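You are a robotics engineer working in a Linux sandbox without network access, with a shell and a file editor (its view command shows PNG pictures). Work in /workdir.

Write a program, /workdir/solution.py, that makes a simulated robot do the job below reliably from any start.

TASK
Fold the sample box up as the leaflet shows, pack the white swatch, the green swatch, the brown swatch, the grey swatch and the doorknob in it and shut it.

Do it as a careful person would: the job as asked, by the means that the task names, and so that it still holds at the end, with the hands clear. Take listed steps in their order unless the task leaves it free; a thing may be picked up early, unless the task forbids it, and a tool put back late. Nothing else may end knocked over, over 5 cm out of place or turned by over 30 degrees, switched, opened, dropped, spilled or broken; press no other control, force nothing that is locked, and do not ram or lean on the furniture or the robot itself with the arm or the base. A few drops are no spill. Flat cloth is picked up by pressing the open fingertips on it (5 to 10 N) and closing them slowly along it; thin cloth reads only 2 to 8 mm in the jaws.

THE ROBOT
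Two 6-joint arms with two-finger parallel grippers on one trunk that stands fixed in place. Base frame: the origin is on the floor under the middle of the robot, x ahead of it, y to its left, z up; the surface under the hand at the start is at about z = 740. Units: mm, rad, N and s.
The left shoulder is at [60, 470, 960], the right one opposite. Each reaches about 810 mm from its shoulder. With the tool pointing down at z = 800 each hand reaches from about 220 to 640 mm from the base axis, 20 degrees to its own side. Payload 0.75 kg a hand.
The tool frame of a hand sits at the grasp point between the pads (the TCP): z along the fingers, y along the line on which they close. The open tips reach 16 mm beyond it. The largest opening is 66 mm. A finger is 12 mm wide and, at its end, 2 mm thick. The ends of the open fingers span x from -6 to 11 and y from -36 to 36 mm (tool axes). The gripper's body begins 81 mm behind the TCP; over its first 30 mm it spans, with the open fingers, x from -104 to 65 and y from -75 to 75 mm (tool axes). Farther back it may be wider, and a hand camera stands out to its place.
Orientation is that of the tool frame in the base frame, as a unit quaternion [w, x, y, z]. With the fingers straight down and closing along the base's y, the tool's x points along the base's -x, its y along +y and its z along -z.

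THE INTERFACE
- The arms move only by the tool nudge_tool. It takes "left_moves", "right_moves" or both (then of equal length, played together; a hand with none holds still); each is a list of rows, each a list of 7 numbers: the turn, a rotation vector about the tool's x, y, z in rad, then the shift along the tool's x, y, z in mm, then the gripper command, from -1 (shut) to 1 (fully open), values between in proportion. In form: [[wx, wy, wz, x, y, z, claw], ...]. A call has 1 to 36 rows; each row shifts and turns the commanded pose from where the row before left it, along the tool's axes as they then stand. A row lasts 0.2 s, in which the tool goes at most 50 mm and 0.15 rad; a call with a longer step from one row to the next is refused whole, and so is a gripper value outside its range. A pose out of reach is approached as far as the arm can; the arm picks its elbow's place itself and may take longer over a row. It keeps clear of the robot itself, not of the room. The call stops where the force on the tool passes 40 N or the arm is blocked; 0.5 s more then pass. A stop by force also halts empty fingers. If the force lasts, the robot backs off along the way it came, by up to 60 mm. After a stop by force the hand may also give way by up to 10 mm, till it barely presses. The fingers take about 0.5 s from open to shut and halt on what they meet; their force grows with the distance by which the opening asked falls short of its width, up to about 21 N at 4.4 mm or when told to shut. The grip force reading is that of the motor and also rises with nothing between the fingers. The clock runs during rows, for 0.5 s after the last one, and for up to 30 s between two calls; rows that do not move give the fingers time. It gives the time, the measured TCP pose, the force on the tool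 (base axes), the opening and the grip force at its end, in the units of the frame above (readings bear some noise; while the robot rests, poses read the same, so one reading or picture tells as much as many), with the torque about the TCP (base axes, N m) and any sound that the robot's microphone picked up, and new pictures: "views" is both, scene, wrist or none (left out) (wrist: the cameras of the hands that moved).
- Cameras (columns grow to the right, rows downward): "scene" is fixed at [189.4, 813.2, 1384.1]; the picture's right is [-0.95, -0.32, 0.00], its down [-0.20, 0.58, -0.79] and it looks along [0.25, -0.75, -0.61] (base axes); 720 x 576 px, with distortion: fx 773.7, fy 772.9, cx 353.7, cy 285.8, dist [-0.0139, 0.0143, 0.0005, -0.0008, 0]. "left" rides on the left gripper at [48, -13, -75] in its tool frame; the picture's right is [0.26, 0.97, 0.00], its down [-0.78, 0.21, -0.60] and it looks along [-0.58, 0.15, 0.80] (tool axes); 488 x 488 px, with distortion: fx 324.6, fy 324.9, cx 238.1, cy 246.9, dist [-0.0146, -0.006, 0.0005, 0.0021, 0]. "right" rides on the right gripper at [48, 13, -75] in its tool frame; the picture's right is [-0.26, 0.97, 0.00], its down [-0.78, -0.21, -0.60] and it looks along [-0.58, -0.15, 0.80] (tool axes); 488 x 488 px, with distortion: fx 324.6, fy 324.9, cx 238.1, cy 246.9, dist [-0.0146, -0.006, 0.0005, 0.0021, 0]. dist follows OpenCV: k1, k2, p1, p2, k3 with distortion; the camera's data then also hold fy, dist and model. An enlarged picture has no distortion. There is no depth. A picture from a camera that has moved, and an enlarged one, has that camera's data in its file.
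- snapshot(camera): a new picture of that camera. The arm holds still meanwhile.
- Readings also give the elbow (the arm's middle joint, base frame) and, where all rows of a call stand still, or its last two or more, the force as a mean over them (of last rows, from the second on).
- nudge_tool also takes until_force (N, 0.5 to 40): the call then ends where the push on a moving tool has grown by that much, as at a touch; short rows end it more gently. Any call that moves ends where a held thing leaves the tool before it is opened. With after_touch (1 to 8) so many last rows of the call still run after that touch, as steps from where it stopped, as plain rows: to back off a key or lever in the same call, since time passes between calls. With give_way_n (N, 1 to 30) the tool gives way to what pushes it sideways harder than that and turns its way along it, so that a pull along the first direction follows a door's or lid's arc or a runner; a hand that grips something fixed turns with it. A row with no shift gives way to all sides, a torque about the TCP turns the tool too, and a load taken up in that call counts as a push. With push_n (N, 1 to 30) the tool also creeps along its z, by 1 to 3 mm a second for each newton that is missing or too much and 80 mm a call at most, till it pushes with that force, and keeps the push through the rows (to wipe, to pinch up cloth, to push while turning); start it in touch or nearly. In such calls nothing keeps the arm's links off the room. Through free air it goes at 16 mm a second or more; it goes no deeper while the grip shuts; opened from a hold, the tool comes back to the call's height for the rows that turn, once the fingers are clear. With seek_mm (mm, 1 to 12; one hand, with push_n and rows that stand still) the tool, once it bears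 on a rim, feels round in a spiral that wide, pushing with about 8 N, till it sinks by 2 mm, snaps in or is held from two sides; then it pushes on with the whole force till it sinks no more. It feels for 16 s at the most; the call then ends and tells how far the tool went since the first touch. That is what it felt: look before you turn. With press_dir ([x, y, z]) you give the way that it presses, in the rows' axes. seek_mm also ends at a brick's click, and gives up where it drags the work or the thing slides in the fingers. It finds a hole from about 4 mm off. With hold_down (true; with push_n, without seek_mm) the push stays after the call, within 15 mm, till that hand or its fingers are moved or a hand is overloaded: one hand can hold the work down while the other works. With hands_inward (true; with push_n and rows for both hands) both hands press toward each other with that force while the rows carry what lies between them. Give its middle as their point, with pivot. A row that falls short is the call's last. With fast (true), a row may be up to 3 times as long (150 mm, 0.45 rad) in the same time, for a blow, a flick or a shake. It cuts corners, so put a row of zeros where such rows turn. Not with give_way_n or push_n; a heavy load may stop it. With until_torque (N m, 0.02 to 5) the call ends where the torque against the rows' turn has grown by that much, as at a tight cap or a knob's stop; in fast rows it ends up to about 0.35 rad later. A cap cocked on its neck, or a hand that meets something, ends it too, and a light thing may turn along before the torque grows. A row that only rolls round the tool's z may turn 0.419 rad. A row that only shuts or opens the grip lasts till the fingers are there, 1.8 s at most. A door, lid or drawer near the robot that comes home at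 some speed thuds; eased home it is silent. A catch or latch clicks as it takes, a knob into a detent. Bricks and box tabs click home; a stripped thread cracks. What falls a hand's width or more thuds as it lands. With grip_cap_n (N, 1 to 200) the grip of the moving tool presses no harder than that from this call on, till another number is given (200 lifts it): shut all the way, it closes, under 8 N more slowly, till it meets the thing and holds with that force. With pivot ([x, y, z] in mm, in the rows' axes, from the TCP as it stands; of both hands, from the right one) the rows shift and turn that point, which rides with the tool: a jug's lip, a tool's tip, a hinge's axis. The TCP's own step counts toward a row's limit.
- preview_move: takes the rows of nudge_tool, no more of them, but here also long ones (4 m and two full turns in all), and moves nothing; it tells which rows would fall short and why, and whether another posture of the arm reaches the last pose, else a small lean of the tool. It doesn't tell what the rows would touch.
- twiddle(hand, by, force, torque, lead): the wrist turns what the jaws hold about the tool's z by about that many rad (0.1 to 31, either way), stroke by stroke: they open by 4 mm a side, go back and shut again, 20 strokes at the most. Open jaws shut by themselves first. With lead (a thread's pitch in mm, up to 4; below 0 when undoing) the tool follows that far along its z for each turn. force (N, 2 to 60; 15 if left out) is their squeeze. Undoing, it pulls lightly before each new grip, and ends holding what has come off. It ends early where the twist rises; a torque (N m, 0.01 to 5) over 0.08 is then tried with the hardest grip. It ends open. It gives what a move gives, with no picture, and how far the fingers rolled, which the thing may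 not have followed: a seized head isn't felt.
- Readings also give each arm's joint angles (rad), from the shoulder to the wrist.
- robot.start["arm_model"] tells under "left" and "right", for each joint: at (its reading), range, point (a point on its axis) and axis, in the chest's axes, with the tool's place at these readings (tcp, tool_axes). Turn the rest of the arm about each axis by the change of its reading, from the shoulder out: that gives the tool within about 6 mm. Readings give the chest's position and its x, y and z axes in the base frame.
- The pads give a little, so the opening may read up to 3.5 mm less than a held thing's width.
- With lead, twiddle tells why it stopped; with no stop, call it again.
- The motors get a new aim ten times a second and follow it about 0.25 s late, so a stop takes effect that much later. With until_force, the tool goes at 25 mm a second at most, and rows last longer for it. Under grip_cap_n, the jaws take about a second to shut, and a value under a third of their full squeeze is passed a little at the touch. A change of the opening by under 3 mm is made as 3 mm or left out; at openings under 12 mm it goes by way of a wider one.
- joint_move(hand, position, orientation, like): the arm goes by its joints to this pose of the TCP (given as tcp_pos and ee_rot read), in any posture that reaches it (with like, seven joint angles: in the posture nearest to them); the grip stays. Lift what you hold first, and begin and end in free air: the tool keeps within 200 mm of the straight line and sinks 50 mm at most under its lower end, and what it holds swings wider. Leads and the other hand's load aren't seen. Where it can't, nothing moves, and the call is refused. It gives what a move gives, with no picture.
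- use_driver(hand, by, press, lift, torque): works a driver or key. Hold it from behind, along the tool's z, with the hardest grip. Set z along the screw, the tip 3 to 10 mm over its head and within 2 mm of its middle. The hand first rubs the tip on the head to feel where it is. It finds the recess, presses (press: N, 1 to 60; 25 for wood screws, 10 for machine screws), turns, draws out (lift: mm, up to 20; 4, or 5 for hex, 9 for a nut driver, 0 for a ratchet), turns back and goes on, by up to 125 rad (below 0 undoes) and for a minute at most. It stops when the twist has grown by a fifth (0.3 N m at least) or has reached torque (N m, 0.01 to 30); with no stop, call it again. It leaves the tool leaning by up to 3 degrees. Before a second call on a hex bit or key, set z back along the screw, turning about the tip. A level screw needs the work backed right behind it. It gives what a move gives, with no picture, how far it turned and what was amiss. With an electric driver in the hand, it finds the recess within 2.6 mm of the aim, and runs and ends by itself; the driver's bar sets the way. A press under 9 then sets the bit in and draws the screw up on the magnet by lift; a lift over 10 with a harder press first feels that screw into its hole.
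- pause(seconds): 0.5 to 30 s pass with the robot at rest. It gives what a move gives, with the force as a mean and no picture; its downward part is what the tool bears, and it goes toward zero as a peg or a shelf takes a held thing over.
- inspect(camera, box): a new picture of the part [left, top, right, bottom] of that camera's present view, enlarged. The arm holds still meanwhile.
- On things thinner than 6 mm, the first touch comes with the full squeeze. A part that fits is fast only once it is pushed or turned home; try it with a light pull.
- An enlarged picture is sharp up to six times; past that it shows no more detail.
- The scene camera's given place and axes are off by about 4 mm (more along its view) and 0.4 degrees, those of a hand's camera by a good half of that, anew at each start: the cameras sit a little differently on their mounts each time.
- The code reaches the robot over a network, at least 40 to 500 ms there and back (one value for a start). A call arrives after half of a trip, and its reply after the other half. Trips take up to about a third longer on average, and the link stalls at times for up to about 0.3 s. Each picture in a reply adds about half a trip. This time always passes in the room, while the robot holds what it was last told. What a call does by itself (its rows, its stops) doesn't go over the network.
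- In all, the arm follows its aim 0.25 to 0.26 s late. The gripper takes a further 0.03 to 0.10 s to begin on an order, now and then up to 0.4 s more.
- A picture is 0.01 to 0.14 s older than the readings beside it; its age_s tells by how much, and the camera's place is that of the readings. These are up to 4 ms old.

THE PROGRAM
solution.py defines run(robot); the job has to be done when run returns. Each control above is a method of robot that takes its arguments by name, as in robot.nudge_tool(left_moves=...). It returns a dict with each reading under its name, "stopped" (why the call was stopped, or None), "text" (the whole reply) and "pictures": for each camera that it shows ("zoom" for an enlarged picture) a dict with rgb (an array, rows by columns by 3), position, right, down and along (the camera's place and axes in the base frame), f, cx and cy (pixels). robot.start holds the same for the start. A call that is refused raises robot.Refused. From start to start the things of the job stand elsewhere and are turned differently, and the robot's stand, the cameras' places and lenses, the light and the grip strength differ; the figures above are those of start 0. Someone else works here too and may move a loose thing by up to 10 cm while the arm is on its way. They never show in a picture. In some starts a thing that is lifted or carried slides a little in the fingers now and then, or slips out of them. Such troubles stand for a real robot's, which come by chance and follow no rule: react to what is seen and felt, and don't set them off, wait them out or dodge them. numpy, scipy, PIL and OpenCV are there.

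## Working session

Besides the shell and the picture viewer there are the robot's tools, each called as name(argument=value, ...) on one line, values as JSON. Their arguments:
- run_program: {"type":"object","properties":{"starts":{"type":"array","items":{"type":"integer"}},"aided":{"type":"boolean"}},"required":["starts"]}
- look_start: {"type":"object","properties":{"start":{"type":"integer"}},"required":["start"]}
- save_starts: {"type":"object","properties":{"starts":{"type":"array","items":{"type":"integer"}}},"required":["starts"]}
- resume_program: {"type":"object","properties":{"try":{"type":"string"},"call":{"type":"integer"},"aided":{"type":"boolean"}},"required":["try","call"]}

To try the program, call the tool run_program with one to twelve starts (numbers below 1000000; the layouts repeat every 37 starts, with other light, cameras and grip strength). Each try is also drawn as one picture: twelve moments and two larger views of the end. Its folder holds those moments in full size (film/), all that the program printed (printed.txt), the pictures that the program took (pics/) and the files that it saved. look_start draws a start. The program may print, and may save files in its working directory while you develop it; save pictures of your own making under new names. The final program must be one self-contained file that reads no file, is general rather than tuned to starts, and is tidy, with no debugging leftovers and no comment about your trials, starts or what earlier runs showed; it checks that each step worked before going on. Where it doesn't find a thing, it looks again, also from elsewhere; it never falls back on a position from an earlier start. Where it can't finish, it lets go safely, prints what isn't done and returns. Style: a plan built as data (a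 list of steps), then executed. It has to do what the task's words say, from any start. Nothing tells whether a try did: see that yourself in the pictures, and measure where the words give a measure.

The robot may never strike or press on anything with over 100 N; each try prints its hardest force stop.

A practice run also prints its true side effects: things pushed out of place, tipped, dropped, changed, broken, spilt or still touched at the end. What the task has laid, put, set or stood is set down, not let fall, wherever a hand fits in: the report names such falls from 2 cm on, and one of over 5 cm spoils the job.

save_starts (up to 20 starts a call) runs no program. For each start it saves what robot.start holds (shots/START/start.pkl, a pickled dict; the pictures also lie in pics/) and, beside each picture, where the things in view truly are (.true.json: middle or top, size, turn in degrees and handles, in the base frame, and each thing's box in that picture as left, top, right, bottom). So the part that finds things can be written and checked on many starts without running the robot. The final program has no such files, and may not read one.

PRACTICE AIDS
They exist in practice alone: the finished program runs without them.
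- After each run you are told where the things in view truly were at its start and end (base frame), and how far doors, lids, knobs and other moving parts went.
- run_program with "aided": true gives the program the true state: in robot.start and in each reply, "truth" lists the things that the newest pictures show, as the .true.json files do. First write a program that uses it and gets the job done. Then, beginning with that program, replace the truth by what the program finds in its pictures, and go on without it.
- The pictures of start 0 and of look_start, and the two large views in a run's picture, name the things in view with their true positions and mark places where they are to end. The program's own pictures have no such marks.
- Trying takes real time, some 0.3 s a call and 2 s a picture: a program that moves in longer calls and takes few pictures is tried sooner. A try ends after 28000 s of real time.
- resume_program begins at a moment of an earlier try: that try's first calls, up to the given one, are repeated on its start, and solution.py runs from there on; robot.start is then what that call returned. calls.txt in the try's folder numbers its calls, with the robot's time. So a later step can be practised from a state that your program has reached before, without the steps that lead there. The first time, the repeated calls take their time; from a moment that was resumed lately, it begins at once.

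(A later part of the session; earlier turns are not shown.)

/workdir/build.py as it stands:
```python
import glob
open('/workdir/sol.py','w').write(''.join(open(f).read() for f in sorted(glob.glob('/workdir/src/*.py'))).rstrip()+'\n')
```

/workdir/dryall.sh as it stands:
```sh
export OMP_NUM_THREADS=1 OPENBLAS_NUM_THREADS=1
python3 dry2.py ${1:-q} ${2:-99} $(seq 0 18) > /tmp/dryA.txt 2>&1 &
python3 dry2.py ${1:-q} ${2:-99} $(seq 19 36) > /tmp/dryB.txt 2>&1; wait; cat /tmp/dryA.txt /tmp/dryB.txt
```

```bash
cd /workdir && python3 build.py && (bash dryall.sh q 2>&1 | tail -20) && awk 'length>120' sol.py | wc -l && cat src/a_geometry.py src/b_box.py src/c_arm.py
```

```text
17 total 1318 s, cpu 5
18 total 1312 s, cpu 5
19 total 1356 s, cpu 6
20 total 1293 s, cpu 5
21 total 1322 s, cpu 5
22 total 1310 s, cpu 5
23 total 1311 s, cpu 6
24 total 1331 s, cpu 5
25 total 1327 s, cpu 5
26 total 1302 s, cpu 5
27 total 1349 s, cpu 6
28 total 1305 s, cpu 5
29 total 1317 s, cpu 5
30 total 1367 s, cpu 6
31 total 1273 s, cpu 5
32 total 1375 s, cpu 6
33 total 1328 s, cpu 5
34 total 1301 s, cpu 5
35 total 1356 s, cpu 5
36 total 1310 s, cpu 5
0
"""Folds the sample box, packs the four swatches and the doorknob in it and shuts it.

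The job is the list PLAN at the end of this file. Every step looks at the box before it acts and
checks its result; a step that fails lets go, finds the box again and is repeated.

Box frame: origin under the middle of the floor, u away from the robot, v towards the front wall.
Lengths are in mm, forces in N, fold angles and leans in degrees, joint angles in rad.
"""
import itertools
import re
from collections import namedtuple
from contextlib import suppress
from dataclasses import dataclass, replace

import cv2
import numpy as np
from scipy.spatial.distance import cdist
from scipy.spatial.transform import Rotation

DEG = np.pi / 180
TABLE = 740.0
DOWN = np.array([0.0, 0.0, -1.0])
HANDS = ('left', 'right')
OTHER = {'left': 'right', 'right': 'left'}


class Trouble(Exception):
    """A step did not work out."""


class NoWay(Trouble):
    """No hand can get at a place."""


# ---------------------------------------------------------------------------- geometry

def rot_x(angle):
    c, s = np.cos(angle), np.sin(angle)
    return np.array([[1.0, 0, 0], [0, c, -s], [0, s, c]])


def rot_y(angle):
    c, s = np.cos(angle), np.sin(angle)
    return np.array([[c, 0, s], [0, 1.0, 0], [-s, 0, c]])


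def rot_z(angle):
    c, s = np.cos(angle), np.sin(angle)
    return np.array([[c, -s, 0], [s, c, 0], [0, 0, 1.0]])


def rot(vector):
    return cv2.Rodrigues(np.asarray(vector, float))[0]


def rotvec(matrix):
    return Rotation.from_matrix(matrix).as_rotvec()


def norm(vector):
    return np.linalg.norm(vector, axis=-1)


def unit(vector):
    return np.asarray(vector, float) / norm(vector)


def turned(degrees):
    """The complex factor that turns a point y + iz of a cross-section."""
    return np.exp(1j * DEG * degrees)


def wrap(angle, period=2 * np.pi):
    return (angle + period / 2) % period - period / 2


def pose(axes=np.eye(3), at=(0, 0, 0)):
    frame = np.eye(4)
    frame[:3, :3], frame[:3, 3] = axes, at
    return frame


def inverse(frame):
    return pose(frame[:3, :3].T, -frame[:3, :3].T @ frame[:3, 3])


def place(frame, points):
    return np.asarray(points, float) @ frame[:3, :3].T + frame[:3, 3]


def from_twist(twist):
    return pose(rot(twist[:3]), twist[3:6])


def twist(start, end):
    """The turn and the shift from one frame to another, in the first one's axes."""
    step = inverse(start) @ end
    return np.r_[rotvec(step[:3, :3]), step[:3, 3]]


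def between(start, end, part):
    return start @ from_twist(twist(start, end) * part)


def moved(frame, shift):
    return pose(frame[:3, :3], frame[:3, 3] + shift)


def raised(frame, height):
    return moved(frame, [0, 0, height])


def backed(frame, distance):
    return moved(frame, -distance * frame[:3, 2])


def aim(z, x):
    """Axes with this z, and with their x as near to the given one as can be."""
    z = unit(z)
    x = unit(x - z * np.dot(x, z))
    return np.column_stack([x, np.cross(z, x), z])


def on_table(spot):
    """The frame of something that lies at (x, y, yaw)."""
    return pose(rot_z(spot[2]), [spot[0], spot[1], TABLE])


def grid(low, high, step):
    """Spots (x, y, 0) that cover a rectangle."""
    x, y = np.meshgrid(*[np.arange(lo, hi + 1, step) for lo, hi in zip(low, high)])
    return np.c_[x.ravel(), y.ravel(), np.zeros(x.size)]


# ---------------------------------------------------------------------------- the box

CARD = 3.0
Panel = namedtuple('Panel', 'parent outward crease outline')


def blank_panels():
    """The blank's panels: what each hangs on, where its crease runs, and its outline when flat."""
    def both_sides(half):
        return np.vstack([half, np.array(half[::-1]) * [-1, 1]])

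    tabs = [(42, 199.6), (44, 202.7), (74, 202.7), (76, 199.6)]
    panels = {
        'floor': Panel(None, None, 0, both_sides([(106.5, 91.5), (106.5, -91.5)])),
        'front': Panel('floor', (0, 1), 91.5, both_sides([(107.5, 142.7), (107.5, 91.5)])),
        'top': Panel('front', (0, 1), 142.7, both_sides([(103.8, 149.5), (103.8, 142.7)])),
        'inner': Panel('top', (0, 1), 149.5, both_sides(tabs + [(100.8, 199.6), (103.5, 149.5)])),
        'back': Panel('floor', (0, -1), 91.5, both_sides([(107.5, -91.5), (107.5, -142.6)])),
        'lid': Panel('back', (0, -1), 142.6, both_sides([(102, -142.6), (102, -315.3)])),
        'tuck': Panel('lid', (0, -1), 315.3, both_sides([(96, -315.3), (85, -358)])),
    }
    side = np.array([(106.5, 88.2), (157.5, 88.2), (157.5, -88.2), (106.5, -88.2)])
    front_ear = np.array([(109.7, 88.2), (109.7, 149.3), (145.6, 149.3), (155.5, 129.5), (155.5, 88.2)])
    back_ear = np.array([(109.7, -88.2), (109.7, -147), (146, -147), (155.5, -127), (155.5, -88.2)])
    wing = np.array([(102, -147), (110, -149.5), (122.7, -158.3), (135.3, -176.2), (144.5, -195),
                     (144.5, -293), (102, -308)])
    for name, sign in (('near', -1), ('far', 1)):
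        panels[f'{name} side'] = Panel('floor', (sign, 0), 106.5, side * [sign, 1])
        panels[f'{name} front ear'] = Panel(f'{name} side', (0, 1), 88.2, front_ear * [sign, 1])
        panels[f'{name} back ear'] = Panel(f'{name} side', (0, -1), 88.2, back_ear * [sign, 1])
        panels[f'{name} wing'] = Panel('lid', (sign, 0), 102, wing * [sign, 1])
    return panels


def hinge_frame(panel):
    """x runs along the crease, y out along the flat flap, z off its inner face."""
    y = np.array([*panel.outward, 0.0])
    axes = np.column_stack([np.cross(y, [0, 0, 1]), y, [0, 0, 1]])
    return pose(axes, y * panel.crease + [0, 0, CARD / 2])


def inside(outline, point):
    return cv2.pointPolygonTest(outline.astype('f4'), tuple(map(float, point)), True)


def face_points(outline, spacing=14):
    """A grid of points that covers a panel."""
    axes = [np.linspace(lo + 1, hi - 1, int((hi - lo) / spacing) + 2)
            for lo, hi in zip(outline.min(0), outline.max(0))]
    return np.array([(*p, CARD / 2) for p in itertools.product(*axes) if inside(outline, p) > -2])


def edge_points(name, spacing=6):
    """Rows of (u, v, direction u, direction v, tolerance) along a panel's edges."""
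    outline, rows = PANELS[name].outline, []
    for start, end in zip(outline, np.roll(outline, -1, 0)):
        length, along = norm(end - start), unit(end - start)
        count = int((length - 4) / spacing)
        for k in range(count):
            point = start + along * (2 + (k + 0.5) * (length - 4) / count)
            creased = any(inside(p.outline, point) > -0.5 for n, p in PANELS.items() if n != name)
            rows.append([*point, *along, 1.2 if creased else 0.4])
    return np.array(rows)


def hangs_on(name, flap):
    return name is not None and (name == flap or hangs_on(PANELS[name].parent, flap))


PANELS = blank_panels()
HINGES = {name: hinge_frame(panel) for name, panel in PANELS.items() if panel.parent}
FACES = {name: face_points(panel.outline) for name, panel in PANELS.items()}
EDGES = {name: edge_points(name) for name in PANELS}
LINEAGE = np.array([[hangs_on(name, flap) for flap in HINGES] for name in PANELS])


@dataclass
class Box:
    """The box at a spot (x, y, yaw), with the angle of each fold."""
    spot: np.ndarray
    folds: dict

    @property
    def frame(self):
        return on_table(self.spot)

    def folded(self, folds):
        return Box(self.spot, {**self.folds, **folds})

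    def crease(self, name):
        """The frame of a flap's crease, with y along the flap as it would lie unfolded."""
        return self.panel(PANELS[name].parent) @ HINGES[name]

    def flap(self, name):
        """The frame of a flap's crease, with y along the flap as it stands."""
        return self.crease(name) @ pose(rot_x(self.folds.get(name, 0) * DEG))

    def panel(self, name):
        """The frame that takes a panel's points on the flat blank to where they are now."""
        return self.frame if name == 'floor' else self.flap(name) @ inverse(HINGES[name])

    def points(self, skip=()):
        return np.vstack([place(self.panel(n), face) for n, face in FACES.items() if n not in skip])


# ---------------------------------------------------------------------------- the arms

SHOULDER = {'left': np.array([60.0, 470, 960]), 'right': np.array([60.0, -470, 960])}
JOINT_SIGN = {'left': np.array([-1, 1, 1, -1, 1, -1.0]), 'right': np.ones(6)}
JOINT_MIN = np.array([-3.054, -1.815, 0.035, -3.054, -1.8326, -3.054])
JOINT_MAX = np.array([3.054, 1.2217, 3.1067, 3.054, 2.199, 3.054])
JOINT_STIFFNESS = np.array([110e3, 280e3, 300e3, 80e3, 80e3, 20e3])
UPPER_ARM, FOREARM, HAND_LENGTH, ELBOW_BEND = 305.86, 300.0, 199.74, 0.196
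TIP, TIP_CENTRE = 15.5, 3.7
OPEN = 66.0
FINGER = np.array([(-31, 6, -53), (-3, 0, TIP), (9, 0, TIP), (23, 6, -52), (25, 28, -62),
                   (20, 23, -35), (9, 3, TIP), (-3, 3, TIP), (-24, 23, -35), (-31, 28, -62)])
FINGERTIP = np.array([(-5.1, 0.6, 0.5), (-1.3, -0.2, 16), (8.8, -0.1, 16), (13.2, 5.5, -1)])


def chain(hand, q):
    """The tool's frame, and a point and the axis of each joint."""
    base = rot_z(q[0])
    shoulder = SHOULDER[hand]
    elbow = shoulder + base @ rot_y(q[1] + ELBOW_BEND)[:, 2] * UPPER_ARM
    fore = base @ rot_y(q[1] + q[2])
    wrist = elbow + fore[:, 2] * FOREARM
    rolled = fore @ rot_z(q[3])
    axes = rolled @ rot_y(q[4]) @ rot_z(q[5])
    return (pose(axes, wrist + axes[:, 2] * HAND_LENGTH),
            np.array([shoulder, shoulder, elbow, wrist, wrist, wrist]),
            np.array([base[:, 2], base[:, 1], base[:, 1], fore[:, 2], rolled[:, 1], axes[:, 2]]))


def forward(hand, q):
    return chain(hand, q)[0]


def jacobian(hand, q):
    tool, points, axes = chain(hand, q)
    return np.vstack([np.cross(axes, tool[:3, 3] - points).T, axes.T])


def solve_joints(hand, tool):
    """The joint angles, elbow up and wrist bent down, that give a tool frame; None if out of reach."""
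    wrist = tool[:3, 3] - tool[:3, 2] * HAND_LENGTH - SHOULDER[hand]
    span = norm(wrist)
    if span > UPPER_ARM + FOREARM - 0.5:
        return None
    heading, slope = np.arctan2(wrist[1], wrist[0]), np.arctan2(norm(wrist[:2]), wrist[2])
    upper = slope - np.arccos((UPPER_ARM ** 2 + span ** 2 - FOREARM ** 2) / (2 * UPPER_ARM * span))
    fore = slope + np.arccos((FOREARM ** 2 + span ** 2 - UPPER_ARM ** 2) / (2 * FOREARM * span))
    rest = (rot_z(heading) @ rot_y(fore)).T @ tool[:3, :3]
    return np.array([heading, upper - ELBOW_BEND, fore - upper + ELBOW_BEND,
                     np.arctan2(rest[1, 2], rest[0, 2]), np.arccos(np.clip(rest[2, 2], -1, 1)),
                     np.arctan2(rest[2, 1], -rest[2, 0])])


def droop(hand, q):
    """How far each joint hangs under the arm's weight, and the friction that this load adds."""
    tool, points, axes = chain(hand, q)
    upper, fore = unit(points[2] - points[1]), unit(points[3] - points[2])
    upper_x, fore_x = np.cross(axes[1], upper), np.cross(axes[4], fore)
    x, z = tool[:3, 0], tool[:3, 2]
    levers = np.array([
        0 * z, -1.155 * upper - 0.294 * upper_x - 0.413 * fore - 0.076 * fore_x - 0.2 * z - 0.037 * x,
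        -0.255 * fore + 0.216 * fore_x - 0.071 * z + 0.196 * x, -0.424 * z + 0.06 * x,
        -0.084 * z - 0.039 * x, -0.257 * x])
    friction = 1.188 * (np.cross(0.5 * upper + 0.3 * fore, axes[1])[2] - 0.6)
    return np.cross(levers, axes)[:, 2] * DEG, np.array([0, friction, 0, 0, 0, 0]) * DEG


def read_tool(reply, hand):
    w, x, y, z = reply[f'{hand}_ee_rot']
    return pose(Rotation.from_quat([x, y, z, w]).as_matrix(), reply[f'{hand}_tcp_pos'])


def read_joints(reply, hand):
    """The joint readings, refined by the more finely read tool pose."""
    q = np.delete(np.array(reply[f'{hand}_joint angles']), 2) * JOINT_SIGN[hand]
    read, model = read_tool(reply, hand), forward(hand, q)
    miss = np.r_[read[:3, 3] - model[:3, 3], rotvec(read[:3, :3] @ model[:3, :3].T)]
    weight = np.array([0.015] * 3 + [1] * 3)
    system = np.vstack([jacobian(hand, q) * weight[:, None], np.eye(6)])
    return q + np.linalg.lstsq(system, np.r_[miss * weight, np.zeros(6)], rcond=None)[0]


def camera_frame(picture):
    return pose(np.column_stack([picture[k] for k in ('right', 'down', 'along')]), picture['position'])


@dataclass
class Way:
    """A waypoint: the tool's true frame, the opening, and the force that the hand leans with.

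    A frame or an opening of None stays as it is. It takes steps of at most `step`, `rows` at least.
    """
    tool: np.ndarray = None
    width: float = None
    force: np.ndarray = (0, 0, 0)
    step: float = None
    rows: int = 1


class Arm:
    """One soft arm: turns true tool frames into rows, allowing for its errors, droop and friction.

    `error` holds the joints' offsets and gains, the shift of the base, and the turn and shift of
    the camera on its mount. Pictures refine it; `learn` refines the friction from the readings.
    """
    SPREAD = np.r_[np.array([2, 1.2, 1.2, 4, 2, 4]) * DEG, [0.004] * 6, [1.0] * 3,
                   [0.2 * DEG] * 3, [1.7, 1.7, 3.0]]
    BIAS_SPREAD = np.array([0.09, 0.09, 0.14, 0.18, 0.16, 0.2]) * DEG
    PIVOT = np.array([380, 0, 850.0])

    def __init__(self, hand, reply, error):
        self.hand, self.error = hand, error
        self.middle = np.array([0.9 * JOINT_SIGN[hand][0], 0.4, 1.6, 0, 1.1, 0])
        self.mount = inverse(read_tool(reply, hand)) @ camera_frame(reply['pictures'][hand])
        self.q = read_joints(reply, hand)
        self.target, self.leaning, self.sent = self.q.copy(), self.q.copy(), self.q.copy()
        self.command = forward(hand, self.q + droop(hand, self.q)[0])
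        self.width, self.force = OPEN, np.zeros(3)
        self.play = np.array([0.29, 0.79, 0.46, 0.14, 0.11, 0.31]) * DEG
        self.lead, self.bias = np.zeros(6), np.zeros(6)
        play_spread = np.array([0.05, 0.08, 0.06, 0.04, 0.03, 0.06]) * DEG
        self.doubt = np.diag(np.r_[[3.0] * 3, [0.4 * DEG] * 3, play_spread, self.BIAS_SPREAD] ** 2)

    def tool(self, q=None, error=None):
        """The true tool frame at these joint readings."""
        q, error = self.q if q is None else q, self.error if error is None else error
        return moved(forward(self.hand, q + error[:6] + error[6:12] * (q - self.middle)), error[12:15])

    def camera(self, q, error):
        return self.tool(q, error) @ self.mount @ from_twist(error[15:])

    def goal(self):
        return self.tool(self.target)

    def joints(self, tool):
        """The joint readings at which the tool truly has this frame; None if there are none."""
        q = solve_joints(self.hand, moved(tool, -self.error[12:15]))
        if q is None:
            return None
        q = (q - self.error[:6] + self.error[6:12] * self.middle) / (1 + self.error[6:12])
        return q if (q > JOINT_MIN + 0.01).all() and (q < JOINT_MAX - 0.01).all() else None

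    def reaches(self, tool):
        return self.joints(tool) is not None

    def schedule(self, ways, step):
        """One (joints, opening, force) for each row on the way through the waypoints."""
        plan, last, q = [], Way(self.goal(), self.width, self.force), self.target
        for way in ways:
            way = replace(way, tool=last.tool if way.tool is None else way.tool,
                          width=last.width if way.width is None else way.width,
                          force=np.array(way.force, float))
            span, size = twist(last.tool, way.tool), way.step or step
            count = max(way.rows, norm(span[3:]) / size, norm(span[:3]) / min(0.115, size / 100))
            for part in np.linspace(0, 1, int(np.ceil(count)) + 1)[1:]:
                before, q = q, self.joints(last.tool @ from_twist(span * part))
                if q is None or np.abs(q - before).max() > 1.2:
                    raise Trouble(f'the {self.hand} arm cannot follow its path')
                plan.append((q, last.width + (way.width - last.width) * part,
                             last.force + (way.force - last.force) * part))
            last = way
        return plan

    def follows(self, ways):
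        with suppress(Trouble):
            return bool(self.schedule(ways, 40))
        return False

    def rows_to(self, q, width, force):
        """Rows that aim past the joints' droop and friction, and lean on the tips with the force."""
        self.target, self.width, self.force = q, width, force
        wrench = np.r_[force, np.cross(forward(self.hand, q)[:3, 2] * TIP, force)]
        q = q + jacobian(self.hand, q).T @ wrench / JOINT_STIFFNESS
        self.lead = np.clip(self.lead + (q - self.leaning) / (0.04 * DEG), -1, 1)
        self.leaning = q
        sag, friction = droop(self.hand, q)
        share = np.interp(norm(force), [5, 18], [1, 0.5])
        self.sent = q + sag + (self.play + friction) * self.lead * share + self.bias
        start, self.command = self.command, forward(self.hand, self.sent)
        span = twist(start, self.command)
        count = int(max(norm(span[:3]) / 0.145, norm(span[3:]) / 48)) + 1
        stages = [start @ from_twist(span * part) for part in np.linspace(0, 1, count + 1)]
        claw = float(np.clip(2 * width / OPEN - 1, -1, 1))
        return [[*map(float, twist(a, b)), claw] for a, b in zip(stages, stages[1:])]

    def set_off(self):
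        """Joints that rest short of their aim have to be led that way."""
        short = self.leaning - self.q
        self.lead = np.clip(self.lead + short * (np.abs(short) > 0.1 * DEG) / (0.04 * DEG), -1, 1)

    def stopped(self, commanded, load):
        """A stop has put the commanded pose about where the arm was; the load that it reads tells more."""
        self.command, self.leaning, self.lead = forward(self.hand, commanded), self.q.copy(), np.zeros(6)
        self.doubt[:6, :6] += np.diag([4.0] * 3 + [0.6 * DEG] * 3) ** 2
        by_joint = -0.78 * np.linalg.solve(jacobian(self.hand, self.q).T, np.diag(JOINT_STIFFNESS))[2:3]
        strain = commanded - self.q - droop(self.hand, self.q)[0] - self.bias
        self.correct(np.c_[-by_joint @ self.by_offset(), np.zeros((1, 12))], load - by_joint @ strain, 2.5)

    def by_offset(self):
        """How far the joints stay behind for an offset of the true command from the assumed one."""
        offset, weight = np.eye(6), np.array([1, 1, 1, 200, 200, 200])[:, None]
        offset[:3, 3:] = np.cross(np.eye(3), self.command[:3, 3] - self.PIVOT).T
        return -np.linalg.pinv(jacobian(self.hand, self.q) * weight, 1e-2) @ (offset * weight)

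    def correct(self, model, miss, noise):
        """Kalman step on the command's offset, the joints' play and a local bias."""
        gain = self.doubt @ model.T @ np.linalg.inv(model @ self.doubt @ model.T + np.eye(len(miss)) * noise ** 2)
        change = gain @ miss
        self.doubt = self.doubt - gain @ model @ self.doubt
        turn = rot(change[3:6])
        self.command = pose(turn, self.PIVOT + change[:3] - turn @ self.PIVOT) @ self.command
        self.play, self.bias = self.play + change[6:12], self.bias + change[12:]

    def learn(self, before, free):
        """Learns from where the joints have come to rest after a move through free air."""
        keep = np.exp(-norm(self.q - before) / 0.7)
        fade = np.r_[np.ones(12), [keep] * 6]
        drift = np.r_[np.array([0.3] * 3 + [0.04 * DEG] * 3) ** 2 * (1 - keep), np.zeros(6),
                      self.BIAS_SPREAD ** 2 * (1 - keep ** 2)]
        self.bias = self.bias * keep
        self.doubt = self.doubt * np.outer(fade, fade) + np.diag(drift)
        slid = (np.abs(self.lead) > 0.99) & ((self.q - before) * self.lead > 0.25 * DEG)
        if free and slid.any():
            sag, friction = droop(self.hand, self.q)
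            miss = self.sent - self.q - sag - (self.play + friction) * self.lead - self.bias
            self.correct(np.c_[self.by_offset(), np.diag(self.lead), np.eye(6)][slid], miss[slid], 0.08 * DEG)
```

```bash
cd /workdir && cat src/d_sight.py src/d_things.py
```

```text
# ---------------------------------------------------------------------------- seeing the box

class Shot:
    """A picture without its distortion, with the joint readings of the arm that took it."""

    def __init__(self, name, picture, q=None):
        self.name, self.q, self.given = name, q, camera_frame(picture)
        self.focal = np.array([picture['f'], picture.get('fy', picture['f'])])
        self.centre = np.array([picture['cx'], picture['cy']])
        lens = np.vstack([np.c_[np.diag(self.focal), self.centre], [0, 0, 1]])
        rgb = np.asarray(picture['rgb'])
        maps = cv2.initUndistortRectifyMap(lens, np.array(picture.get('dist', [0.0] * 5), float), None,
                                           lens, rgb.shape[1::-1], cv2.CV_32FC1)
        self.rgb = cv2.remap(rgb.astype('f4'), *maps, cv2.INTER_LINEAR, borderMode=cv2.BORDER_REPLICATE)
        soft = cv2.GaussianBlur(self.rgb, (0, 0), 0.8)
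        self.redness = (soft[..., 0] - soft[..., 1]) / (soft.sum(-1) + 20)

    def pixels(self, seen):
        """Where points, given in the camera's frame, lie in the picture."""
        return seen[..., :2] / np.maximum(seen[..., 2:], 1) * self.focal + self.centre

    def slopes(self, blur=1.0):
        """The gradients, to the right and downward, of the colours' logarithms with their hue stressed."""
        soft = np.log(cv2.GaussianBlur(self.rgb, (0, 0), blur) + 8)
        soft = 3 * soft - 2 * soft.mean(2, keepdims=True)
        return cv2.Sobel(soft, cv2.CV_32F, 1, 0) / 8, cv2.Sobel(soft, cv2.CV_32F, 0, 1) / 8


def sample(image, pixels, outside=np.nan):
    if not pixels.size:
        return np.zeros(pixels.shape[:-1] + image.shape[2:])
    rows = pixels.reshape(len(pixels), -1, 2).astype('f4')
    values = cv2.remap(image, rows, None, cv2.INTER_LINEAR, borderValue=[outside] * 3)
    return values.reshape(pixels.shape[:-1] + image.shape[2:])


def contrast(shot, slopes, points, directions):
    """How each colour changes across edges, given in the camera's frame."""
    pixels = shot.pixels(points)
    along = shot.pixels(points + directions) - pixels
    along /= norm(along)[..., None] + 1e-9
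    return sample(slopes[0], pixels, 0) * along[..., 1:] - sample(slopes[1], pixels, 0) * along[..., :1]


def climb(score, centre, spans, rounds=3, count=7):
    """The best place of a score on ever finer grids, and the score there."""
    grid = np.array(list(itertools.product(np.linspace(-1, 1, count), repeat=len(spans)))) * spans
    for _ in range(rounds):
        scores = score(centre + grid)
        centre, grid = centre + grid[scores.argmax()], grid * 2.4 / (count - 1)
    return centre, scores.max()


def clip_near(polygon, depth=15):
    """The part of a polygon that lies in front of the camera."""
    kept = []
    for a, b in zip(polygon, np.roll(polygon, -1, 0)):
        if a[2] >= depth:
            kept.append(a)
        if (a[2] - depth) * (b[2] - depth) < 0:
            kept.append(a + (b - a) * (depth - a[2]) / (b[2] - a[2]))
    return np.array(kept)


def outline_of(box, shot, camera):
    """The box's mask in a picture, and points on its outline with their outward normals there."""
    mask, parts = np.zeros(shot.redness.shape, 'u1'), []
    for index, (name, panel) in enumerate(PANELS.items()):
        frame = inverse(camera) @ box.panel(name)
        for height in (0, CARD):
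            face = place(frame, np.c_[panel.outline, np.full(len(panel.outline), height)])
            face = face if face[:, 2].min() > 15 else clip_near(face)
            if len(face):
                cv2.fillPoly(mask, [np.round(shot.pixels(face) * 8).astype('i4')], 1, shift=3)
        edges = EDGES[name]
        parts.append(np.c_[edges[:, :2] @ frame[:3, :2].T + frame[:3, 3], edges[:, 2:4] @ frame[:3, :2].T,
                           np.tile([*frame[:3, 2] * CARD, index], (len(edges), 1)), edges[:, 4]])
    rows = np.vstack(parts)
    rows = rows[rows[:, 2] > 30]
    along = shot.pixels(rows[:, :3] + rows[:, 3:6]) - shot.pixels(rows[:, :3])
    normal = along[:, ::-1] * [-1, 1] / (norm(along)[:, None] + 1e-9)
    rows, normal = np.vstack([rows, rows]), np.vstack([normal, -normal])
    inner, outer = rows[:, :3], rows[:, :3] + rows[:, 6:9]
    farther = ((shot.pixels(outer) - shot.pixels(inner)) * normal).sum(1) > 0
    points = np.where(farther[:, None], outer, inner)
    beyond = shot.pixels(points)[:, None] + normal[:, None] * np.array([2, 4, 6.5])[:, None]
    bare = (sample(mask.astype('f4'), beyond) < 0.3).all(1)
    bare &= np.tile(norm(along) * inner[:len(along), 2] > 0.15 * shot.focal[0], 2)
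    return mask > 0, points[bare], normal[bare], rows[bare, 9].astype(int), rows[bare, 10]


def find_edges(cardness, pixels, normal, reach):
    """How far along each normal the card gives way to the table; NaN where it does not."""
    steps = np.arange(-np.ceil(reach.max()) - 6, np.ceil(reach.max()) + 6.01, 0.5)
    values = sample(cardness, pixels[:, None] + normal[:, None] * steps[:, None])

    def at(offset):
        return values[:, 12 + offset:values.shape[1] - 12 + offset]

    steps = steps[12:-12]
    drop = np.nan_to_num(at(-2) - at(2))
    fits = (at(-5) + at(-8) + at(-11) > 1.1) & (at(5) + at(8) + at(11) < -1.1)
    score = drop * (fits & (np.abs(steps) <= reach[:, None]))
    best = np.argmax(score * (1 - 0.4 * np.abs(steps) / reach[:, None]), 1)
    near = np.clip(best[:, None] + np.arange(-3, 4), 0, len(steps) - 1)
    weight = np.take_along_axis(drop, near, 1)
    weight = np.maximum(weight - 0.5 * weight.max(1, keepdims=True), 0) + 1e-9
    found = score[np.arange(len(best)), best] > 0.35
    return np.where(found, (steps[near] * weight).sum(1) / weight.sum(1), np.nan)


def edge_slopes(box, shot, camera, points, normal, owners):
    """How each outline point moves along its normal with the camera, the box's spot and each fold."""
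    lens = normal * shot.focal / points[:, 2:]
    slope = np.c_[lens, -(lens * points[:, :2]).sum(1) / points[:, 2]]
    pull, where = slope @ camera[:3, :3].T, place(camera, points)
    creases = np.array([box.crease(name) for name in HINGES])
    swing = np.cross(where[:, None] - creases[:, :3, 3], pull[:, None])
    return np.c_[np.cross(slope, points), -slope, pull[:, :2],
                 np.cross(where - box.frame[:3, 3], pull)[:, 2],
                 (swing * creases[:, :3, 0]).sum(2) * LINEAGE[owners] * DEG]


Fit = namedtuple('Fit', 'guess change doubt cover matched wrong mask')


class Belief:
    """A Gaussian estimate of the arms' and the scene camera's errors, the box's spot and its folds.

    Each picture refines all of them together, from the outline of the card against the table.
    """
    SLOT = {'left': slice(0, 21), 'right': slice(21, 42), 'scene': slice(42, 48)}
    SPOT = slice(48, 51)
    FOLD = {name: 51 + k for k, name in enumerate(HINGES)}
    SPREAD = np.r_[Arm.SPREAD, Arm.SPREAD, [0.4 * DEG] * 3, 4, 4, 7, 60, 60, 20 * DEG, [0.2] * len(HINGES)]
    SHAKE = np.r_[[0.07 * DEG] * 3, [0.35] * 3, np.zeros(3 + len(HINGES))]

    def __init__(self, reply):
        self.mean = np.zeros(len(self.SPREAD))
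        self.mean[self.SPOT] = 420, 50, 0
        self.doubt = np.diag(self.SPREAD ** 2)
        self.arms = {hand: Arm(hand, reply, self.mean[self.SLOT[hand]]) for hand in HANDS}
        self.grey, self.gauged = {}, False

    def box(self, change=None):
        state = self.mean[self.SPOT.start:] + (0 if change is None else change)
        return Box(state[:3], dict(zip(HINGES, state[3:])))

    def camera(self, shot, change=0):
        error = self.mean[self.SLOT[shot.name]] + change
        if shot.name == 'scene':
            return shot.given @ from_twist(error)
        return self.arms[shot.name].camera(shot.q, error)

    def cardness(self, shot):
        """1 for card, -1 for table and 0 for what is grey."""
        return (shot.redness - self.grey[shot.name]) / 0.037

    def balance(self, shot):
        """Finds a camera's colour cast from a picture that shows both the card and the table."""
        seen = place(inverse(self.camera(shot)), grid((260, -450), (600, 450), 8) + [0, 0, TABLE])
        hues, greys = sample(shot.redness, shot.pixels(seen[seen[:, 2] > 30])), np.arange(-0.15, 0.15, 0.001)
        table, card = (np.nansum(np.exp(-((hues - greys[:, None] - side) / 0.012) ** 2), 1) for side in (-0.04, 0.04))
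        self.grey[shot.name] = greys[np.argmax(table * card)]

    def expect(self, name, angle, spread):
        index = self.FOLD[name]
        self.mean[index], self.doubt[index], self.doubt[:, index] = angle, 0, 0
        self.doubt[index, index] = spread ** 2

    def spread(self, index):
        return np.sqrt(self.doubt[index, index])

    def forget(self):
        self.doubt = np.diag(self.SPREAD ** 2)

    def loosen(self, shift, turn, fold=1.2):
        """The box may have slid and turned this much, and its raised flaps have moved."""
        bent = np.abs(self.mean[self.SPOT.stop:]) > 3
        self.doubt += np.diag(np.r_[np.zeros(self.SPOT.start), shift, shift, turn * DEG, bent * fold] ** 2)

    def search(self, shot, shift, turn):
        """The change of the box's spot, within these bounds, with which it covers the most card."""
        box, to_camera = self.box(), inverse(self.camera(shot))
        points = place(inverse(box.frame), box.points())[::2]
        votes = cv2.GaussianBlur(np.nan_to_num(np.clip(self.cardness(shot), -1, 1)), (0, 0), 2)
        best = np.zeros(3)
        for step, turn_step in ((14, 5 * DEG), (4, 1.5 * DEG)):
            line = np.arange(-np.ceil(shift / step), np.ceil(shift / step) + 1) * step
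            shifts = best[:2] + np.array(list(itertools.product(line, line)))
            count, trials = np.ceil(turn * DEG / turn_step), []
            for yaw in best[2] + np.arange(-count, count + 1) * turn_step:
                seen = place(to_camera @ on_table(box.spot + [0, 0, yaw]), points)
                seen = seen + (shifts @ to_camera[:3, :2].T)[:, None]
                depth = np.maximum(seen[..., 2], 60)
                score = (sample(votes, shot.pixels(seen), 0) / depth ** 2).sum(1)
                trials.append((score.max(), *shifts[score.argmax()], yaw))
            best, shift, turn = np.array(max(trials)[1:]), step, turn_step / DEG
        return best

    def sensitivity(self, shot):
        """How the state moves what a picture depends on: its camera, the box's spot and the folds."""
        slot, camera = self.SLOT[shot.name], self.camera(shot)
        matrix = np.eye(len(self.mean))[self.SPOT.start - 6:]
        matrix[:6] = 0
        matrix[:6, slot] = np.transpose([twist(camera, self.camera(shot, 1e-5 * nudge)) / 1e-5
                                         for nudge in np.eye(slot.stop - slot.start)])
        return matrix

    def fit(self, shot, prior, guess, spot):
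        """Gauss-Newton fit of the box's outline to a picture, for a guessed change of the folds."""
        cardness, inverse_prior, doubt = self.cardness(shot), np.linalg.inv(prior), prior
        change, offset = np.r_[np.zeros(6), spot, 0 * guess], np.r_[np.zeros(3), guess]
        for widest in (40, 30, 22, 15, 10, 7, 5, 4, 3):
            camera, box = self.camera(shot) @ from_twist(change), self.box(change[6:] + offset)
            mask, points, normal, owners, tolerance = outline_of(box, shot, camera)
            if len(points) < 8:
                return Fit(guess, change, prior, -np.inf, 0, 0, mask)
            slopes = edge_slopes(box, shot, camera, points, normal, owners)
            noise = np.hypot(0.7, tolerance * shot.focal[0] / points[:, 2])
            reach = np.clip(3 * np.sqrt(((slopes @ prior) * slopes).sum(1)), 3, widest) + noise
            miss = find_edges(cardness, shot.pixels(points), normal, reach)
            found, miss, step = np.isfinite(miss), np.nan_to_num(miss), np.zeros(len(change))
            for _ in range(4):
                scale = np.maximum(reach / 4, noise)
                weight = found / (1 + ((miss - slopes @ step) / scale) ** 2) / (1.5 * scale) ** 2
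                doubt = np.linalg.inv(slopes.T @ (slopes * weight[:, None]) + inverse_prior)
                step = doubt @ (slopes.T @ (weight * miss) - inverse_prior @ change)
            change = change + step
        matched = found & (np.abs(miss - slopes @ step) < 2 * noise)
        across = shot.pixels(points)[:, None] + normal[:, None] * (noise[:, None, None] + 3) * [[-1], [1]]
        sides = sample(cardness, across)
        wrong = ~matched & ((sides < -0.5).all(1) | (sides > 0.5).all(1))
        cover = np.nansum(np.clip(cardness[mask], -1, 1)) - 60 * change @ inverse_prior @ change
        return Fit(guess, change, doubt, cover - 400 * guess.any(), matched.sum(), wrong.sum(), mask)

    def see(self, shot, guesses=(), search=None):
        """Takes in a picture if the box's outline fits it. True if it does, None if too little shows.

        `guesses` are other sets of fold angles that may hold; `search` is a (shift, turn) within
        which the box is looked for first.
        """
        matrix = self.sensitivity(shot)
        prior = matrix @ self.doubt @ matrix.T + np.diag(self.SHAKE ** 2)
        spots, folds = [np.zeros(3)] + ([self.search(shot, *search)] if search else []), self.box().folds
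        changes = [np.array([guess.get(name, now) - now for name, now in folds.items()]) for guess in ({}, *guesses)]
        fit = max((self.fit(shot, prior, change, spot) for spot in spots for change in changes),
                  key=lambda fit: fit.cover)
        if fit.matched < max(45 if search else 18, 4 * fit.wrong):
            return False if fit.wrong > 8 else None
        self.mean[self.SPOT.stop:] += fit.guess
        gain = self.doubt @ matrix.T @ np.linalg.inv(prior)
        self.mean += gain @ fit.change
        self.doubt -= gain @ (prior - fit.doubt) @ gain.T
        self.doubt = (self.doubt + self.doubt.T) / 2
        self.learn_colours(shot, fit.mask)
        return True

    def see_fingertips(self, hand, shots):
        """Finds how a hand's camera sits on its mount, from its open fingers in some pictures."""
        to_camera, parts = inverse(self.arms[hand].mount), np.linspace(0.1, 0.9, 8)[:, None, None]
        corners = np.array([place(to_camera, (FINGERTIP + [0, OPEN / 2, 0]) * [1, side, 1]) for side in (-1, 1)])
        starts, edges = corners[:, :-1].reshape(-1, 3), np.diff(corners, axis=1).reshape(-1, 3)
        points, directions = (starts + edges * parts).reshape(-1, 3), np.tile(edges / 15, (len(parts), 1))
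        slopes = [shot.slopes() for shot in shots]

        def score(shifts):
            return sum(np.sqrt(norm(contrast(shot, slope, points - shifts[:, None], directions))).mean(1)
                       for shot, slope in zip(shots, slopes))

        shift = climb(score, np.zeros(3), [6.5, 6.5, 11], count=15)[0]
        matrix, end = np.zeros((3, len(self.mean))), self.SLOT[hand].stop
        matrix[:, end - 6:end] = np.c_[np.cross(np.eye(3), points.mean(0)).T, np.eye(3)]
        gain = self.doubt @ matrix.T @ np.linalg.inv(matrix @ self.doubt @ matrix.T + np.diag([0.1, 0.1, 0.5]))
        self.mean += gain @ (shift - matrix @ self.mean)
        self.doubt -= gain @ matrix @ self.doubt

    def learn_colours(self, shot, mask):
        cardness = self.cardness(shot)
        around = cv2.dilate(mask.astype('u1'), np.ones((41, 41))) > mask
        card, table = shot.redness[mask & (cardness > 0.3)], shot.redness[around & (cardness < -0.3)]
        if min(len(card), len(table)) > 3000:
            middle = (np.median(card) + np.median(table)) / 2
            self.grey[shot.name] += 0.5 * (middle - self.grey[shot.name])



# ---------------------------------------------------------------------------- seeing the things

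KNOB = 'doorknob'
THINGS = ('white swatch', 'green swatch', 'brown swatch', 'grey swatch', KNOB)
SWATCH_SIZE, KNOB_RADIUS, KNOB_WAIST = np.array([75.0, 50, 18]), 16.0, 7.0
LABEL = np.array([(x, y, 18.0) for x in (14, 19, 24, 29) for y in (-19, -14)])
GRAIN_SAMPLES = grid((-28, -16), (28, 16), 4) + [0, 0, 18]
CLEARNESS = dict(zip(THINGS, (0.12, 0.08, 0.11, 0.11, 0.13)))
Thing = namedtuple('Thing', 'name spot score in_box')


def ring(radius, count):
    turns = np.arange(count) * 2 * np.pi / count
    return np.c_[np.cos(turns), np.sin(turns), np.zeros(count)] * radius


def swatch_rim(margin=0):
    """Points along the four sides of a swatch's top, as (side, point, xyz)."""
    corners = np.array([(1, 1, 2), (-1, 1, 2), (-1, -1, 2), (1, -1, 2)]) * (SWATCH_SIZE / 2 + [margin, margin, 0])
    parts = np.linspace(0.12, 0.88, 8)[:, None]
    return np.array([a + (b - a) * parts for a, b in zip(corners, np.roll(corners, -1, 0))])


def knob_rim(margin=0):
    return ring(KNOB_RADIUS + margin, 24).reshape(6, 4, 3) + [0, 0, KNOB_WAIST]


def rim_of(name):
    return knob_rim if name == KNOB else swatch_rim


def footprint(name, spot, margin=0):
    return place(on_table(spot), rim_of(name)(margin).reshape(-1, 3))[:, :2]


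class Sighting:
    """What one picture shows of the things that lie on the table, or on the box's floor."""

    def __init__(self, belief, shot, in_box=False):
        camera, self.box = belief.camera(shot), belief.box()
        self.shot, self.in_box, self.to_camera = shot, in_box, inverse(raised(camera, -CARD * in_box))
        scale = shot.focal[0] / (camera[2, 3] - TABLE)
        self.rough, self.fine = max(2.2, 2.4 * scale), max(0.9, 0.6 * scale)
        self.slopes = {blur: shot.slopes(blur) for blur in (self.rough, self.fine)}
        self.cardness, card = belief.cardness(shot), outline_of(self.box, shot, camera)[0]
        self.oddness = np.abs(self.cardness - 1.1) if in_box else self.cardness + 1
        self.oddness[card != in_box] = np.nan

    def seen(self, spots, points):
        """The points of a shape, laid at each of some spots (x, y, yaw), in the camera's frame."""
        spots = np.atleast_2d(spots)
        turned = (points[..., 0] + 1j * points[..., 1]).ravel() * np.exp(1j * spots[:, 2:])
        heights = np.broadcast_to(points[..., 2].ravel() + TABLE, turned.shape)
        return place(self.to_camera, np.dstack([turned.real + spots[:, :1], turned.imag + spots[:, 1:2], heights]))

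    def under(self, image, spots, points):
        return sample(image, self.shot.pixels(self.seen(spots, points)))

    def sharpness(self, spots, shape, blur):
        """How clearly all sides of a shape stand out at each spot."""
        points = self.seen(spots, shape)
        ahead = self.seen(spots, shape + np.gradient(shape, axis=1) / 10)
        sides = contrast(self.shot, self.slopes[blur], points, ahead - points).reshape(-1, *shape.shape)
        return np.exp(np.log(np.minimum(norm(sides.mean(2)) * blur, 0.25) + 1e-3).mean(1))

    def settle(self, rim, spot, reach=5):
        """The spot, near a given one, at which a rim stands out best, and how clearly it does."""
        spans = [reach, reach, 7 * DEG * (rim is swatch_rim)]
        return climb(lambda trial: self.sharpness(trial, rim(), self.fine), spot, spans, count=4 + 3 * (reach // 5))

    def on_label(self, image, spot):
        """The higher of an image's means at the two corners where a swatch may have its label."""
        return np.max([self.under(image, spot, LABEL * [side, side, 1]).mean() for side in (-1, 1)])

    def name_at(self, rim, spot):
        """Tells the things apart by hue and grain, and by their labels from a ground of the same hue."""
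        top = np.vstack([rim(margin) for margin in ((-5, -12, -19) if rim is swatch_rim else (-3, -6, -10))])
        hues = self.under(self.cardness, spot, top)
        if np.isnan(hues).mean() > 0.3:
            return None
        hue = np.nanmedian(hues)
        if rim is knob_rim:
            return KNOB if hue > 1.5 else None
        if hue < -0.6:
            return None if self.on_label(self.cardness, spot) < hue + 0.5 else 'green swatch'
        light = np.log(self.shot.rgb.sum(2) + 8)
        shades = self.under(light, spot, GRAIN_SAMPLES)
        if self.in_box and hue > 0.3:
            return 'brown swatch' if self.on_label(light, spot) > np.nanmedian(shades) + 0.35 else None
        grain = np.nanmedian(np.abs(np.diff(shades, 2)))
        return 'brown swatch' if hue > 0.65 else 'grey swatch' if grain > 0.055 else 'white swatch'

    def thing(self, seeds, rim):
        """The thing with this rim that lies in full view near some seeds, or None."""
        turns = np.arange(0, np.pi, 10 * DEG) if rim is swatch_rim else [0]
        spots = np.array([(x, y, turn) for x, y in seeds[:, :2] for turn in turns])
        rough = spots[np.argsort(self.sharpness(spots, rim(), self.rough))[-5:]]
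        spot, score = max((self.settle(rim, start) for start in rough), key=lambda found: found[1])
        name, around = self.name_at(rim, spot), self.under(self.oddness, spot, rim(20))
        alone = self.in_box or (around < 0.7).sum() > max(0.7 * np.isfinite(around).sum(), 10)
        whole = np.isfinite(self.under(self.cardness, spot, rim(1))).mean() > 0.93
        on_its_hue = self.in_box and name == 'brown swatch'
        found = name and alone and whole and score > CLEARNESS[name] * (0.65 if on_its_hue else 1)
        return Thing(name, spot, score, self.in_box) if found else None

    def confirm(self, name, spot):
        """The thing, if it lies about where it is expected; in the box's shade its outline has to do."""
        spot, score = self.settle(rim_of(name), spot, 10)
        if self.in_box:
            found = score > 0.45 * CLEARNESS[name]
        else:
            found = score > 0.7 * CLEARNESS[name] and self.name_at(rim_of(name), spot) == name
        return Thing(name, spot, score, self.in_box) if found else None

    def things(self, low=(195, -690), high=(760, 690)):
        """The clearest thing of each name that lies in full view within these bounds."""
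        spots, found = grid(low, high, 5), {}
        odd = (self.under(self.oddness, spots, ring(4, 4) + [0, 0, 15]) > 0.55).sum(1) >= 3
        marks = spots[odd]
        if len(marks) and not self.in_box:
            around = self.under(self.oddness, marks, ring(62, 24))
            marks = marks[((around < 0.55).sum(1) >= 8) & ((around > 0.55).sum(1) <= 11)]
        while len(marks):
            cluster = norm(marks - marks[np.argmax((cdist(marks, marks) < 25).sum(1))]) < 35
            seeds = spots[cdist(spots, marks[cluster][::2]).min(1) < 22]
            thing = self.thing(seeds, swatch_rim) or self.thing(seeds, knob_rim)
            if thing:
                local = np.abs(place(inverse(on_table(thing.spot)), marks)[:, :2])
                cluster |= (local < np.abs(rim_of(thing.name)(16)).max((0, 1))[:2]).all(1)
                found[thing.name] = max(thing, found.get(thing.name, thing), key=lambda t: t.score)
            marks = marks[~cluster]
        return found
```

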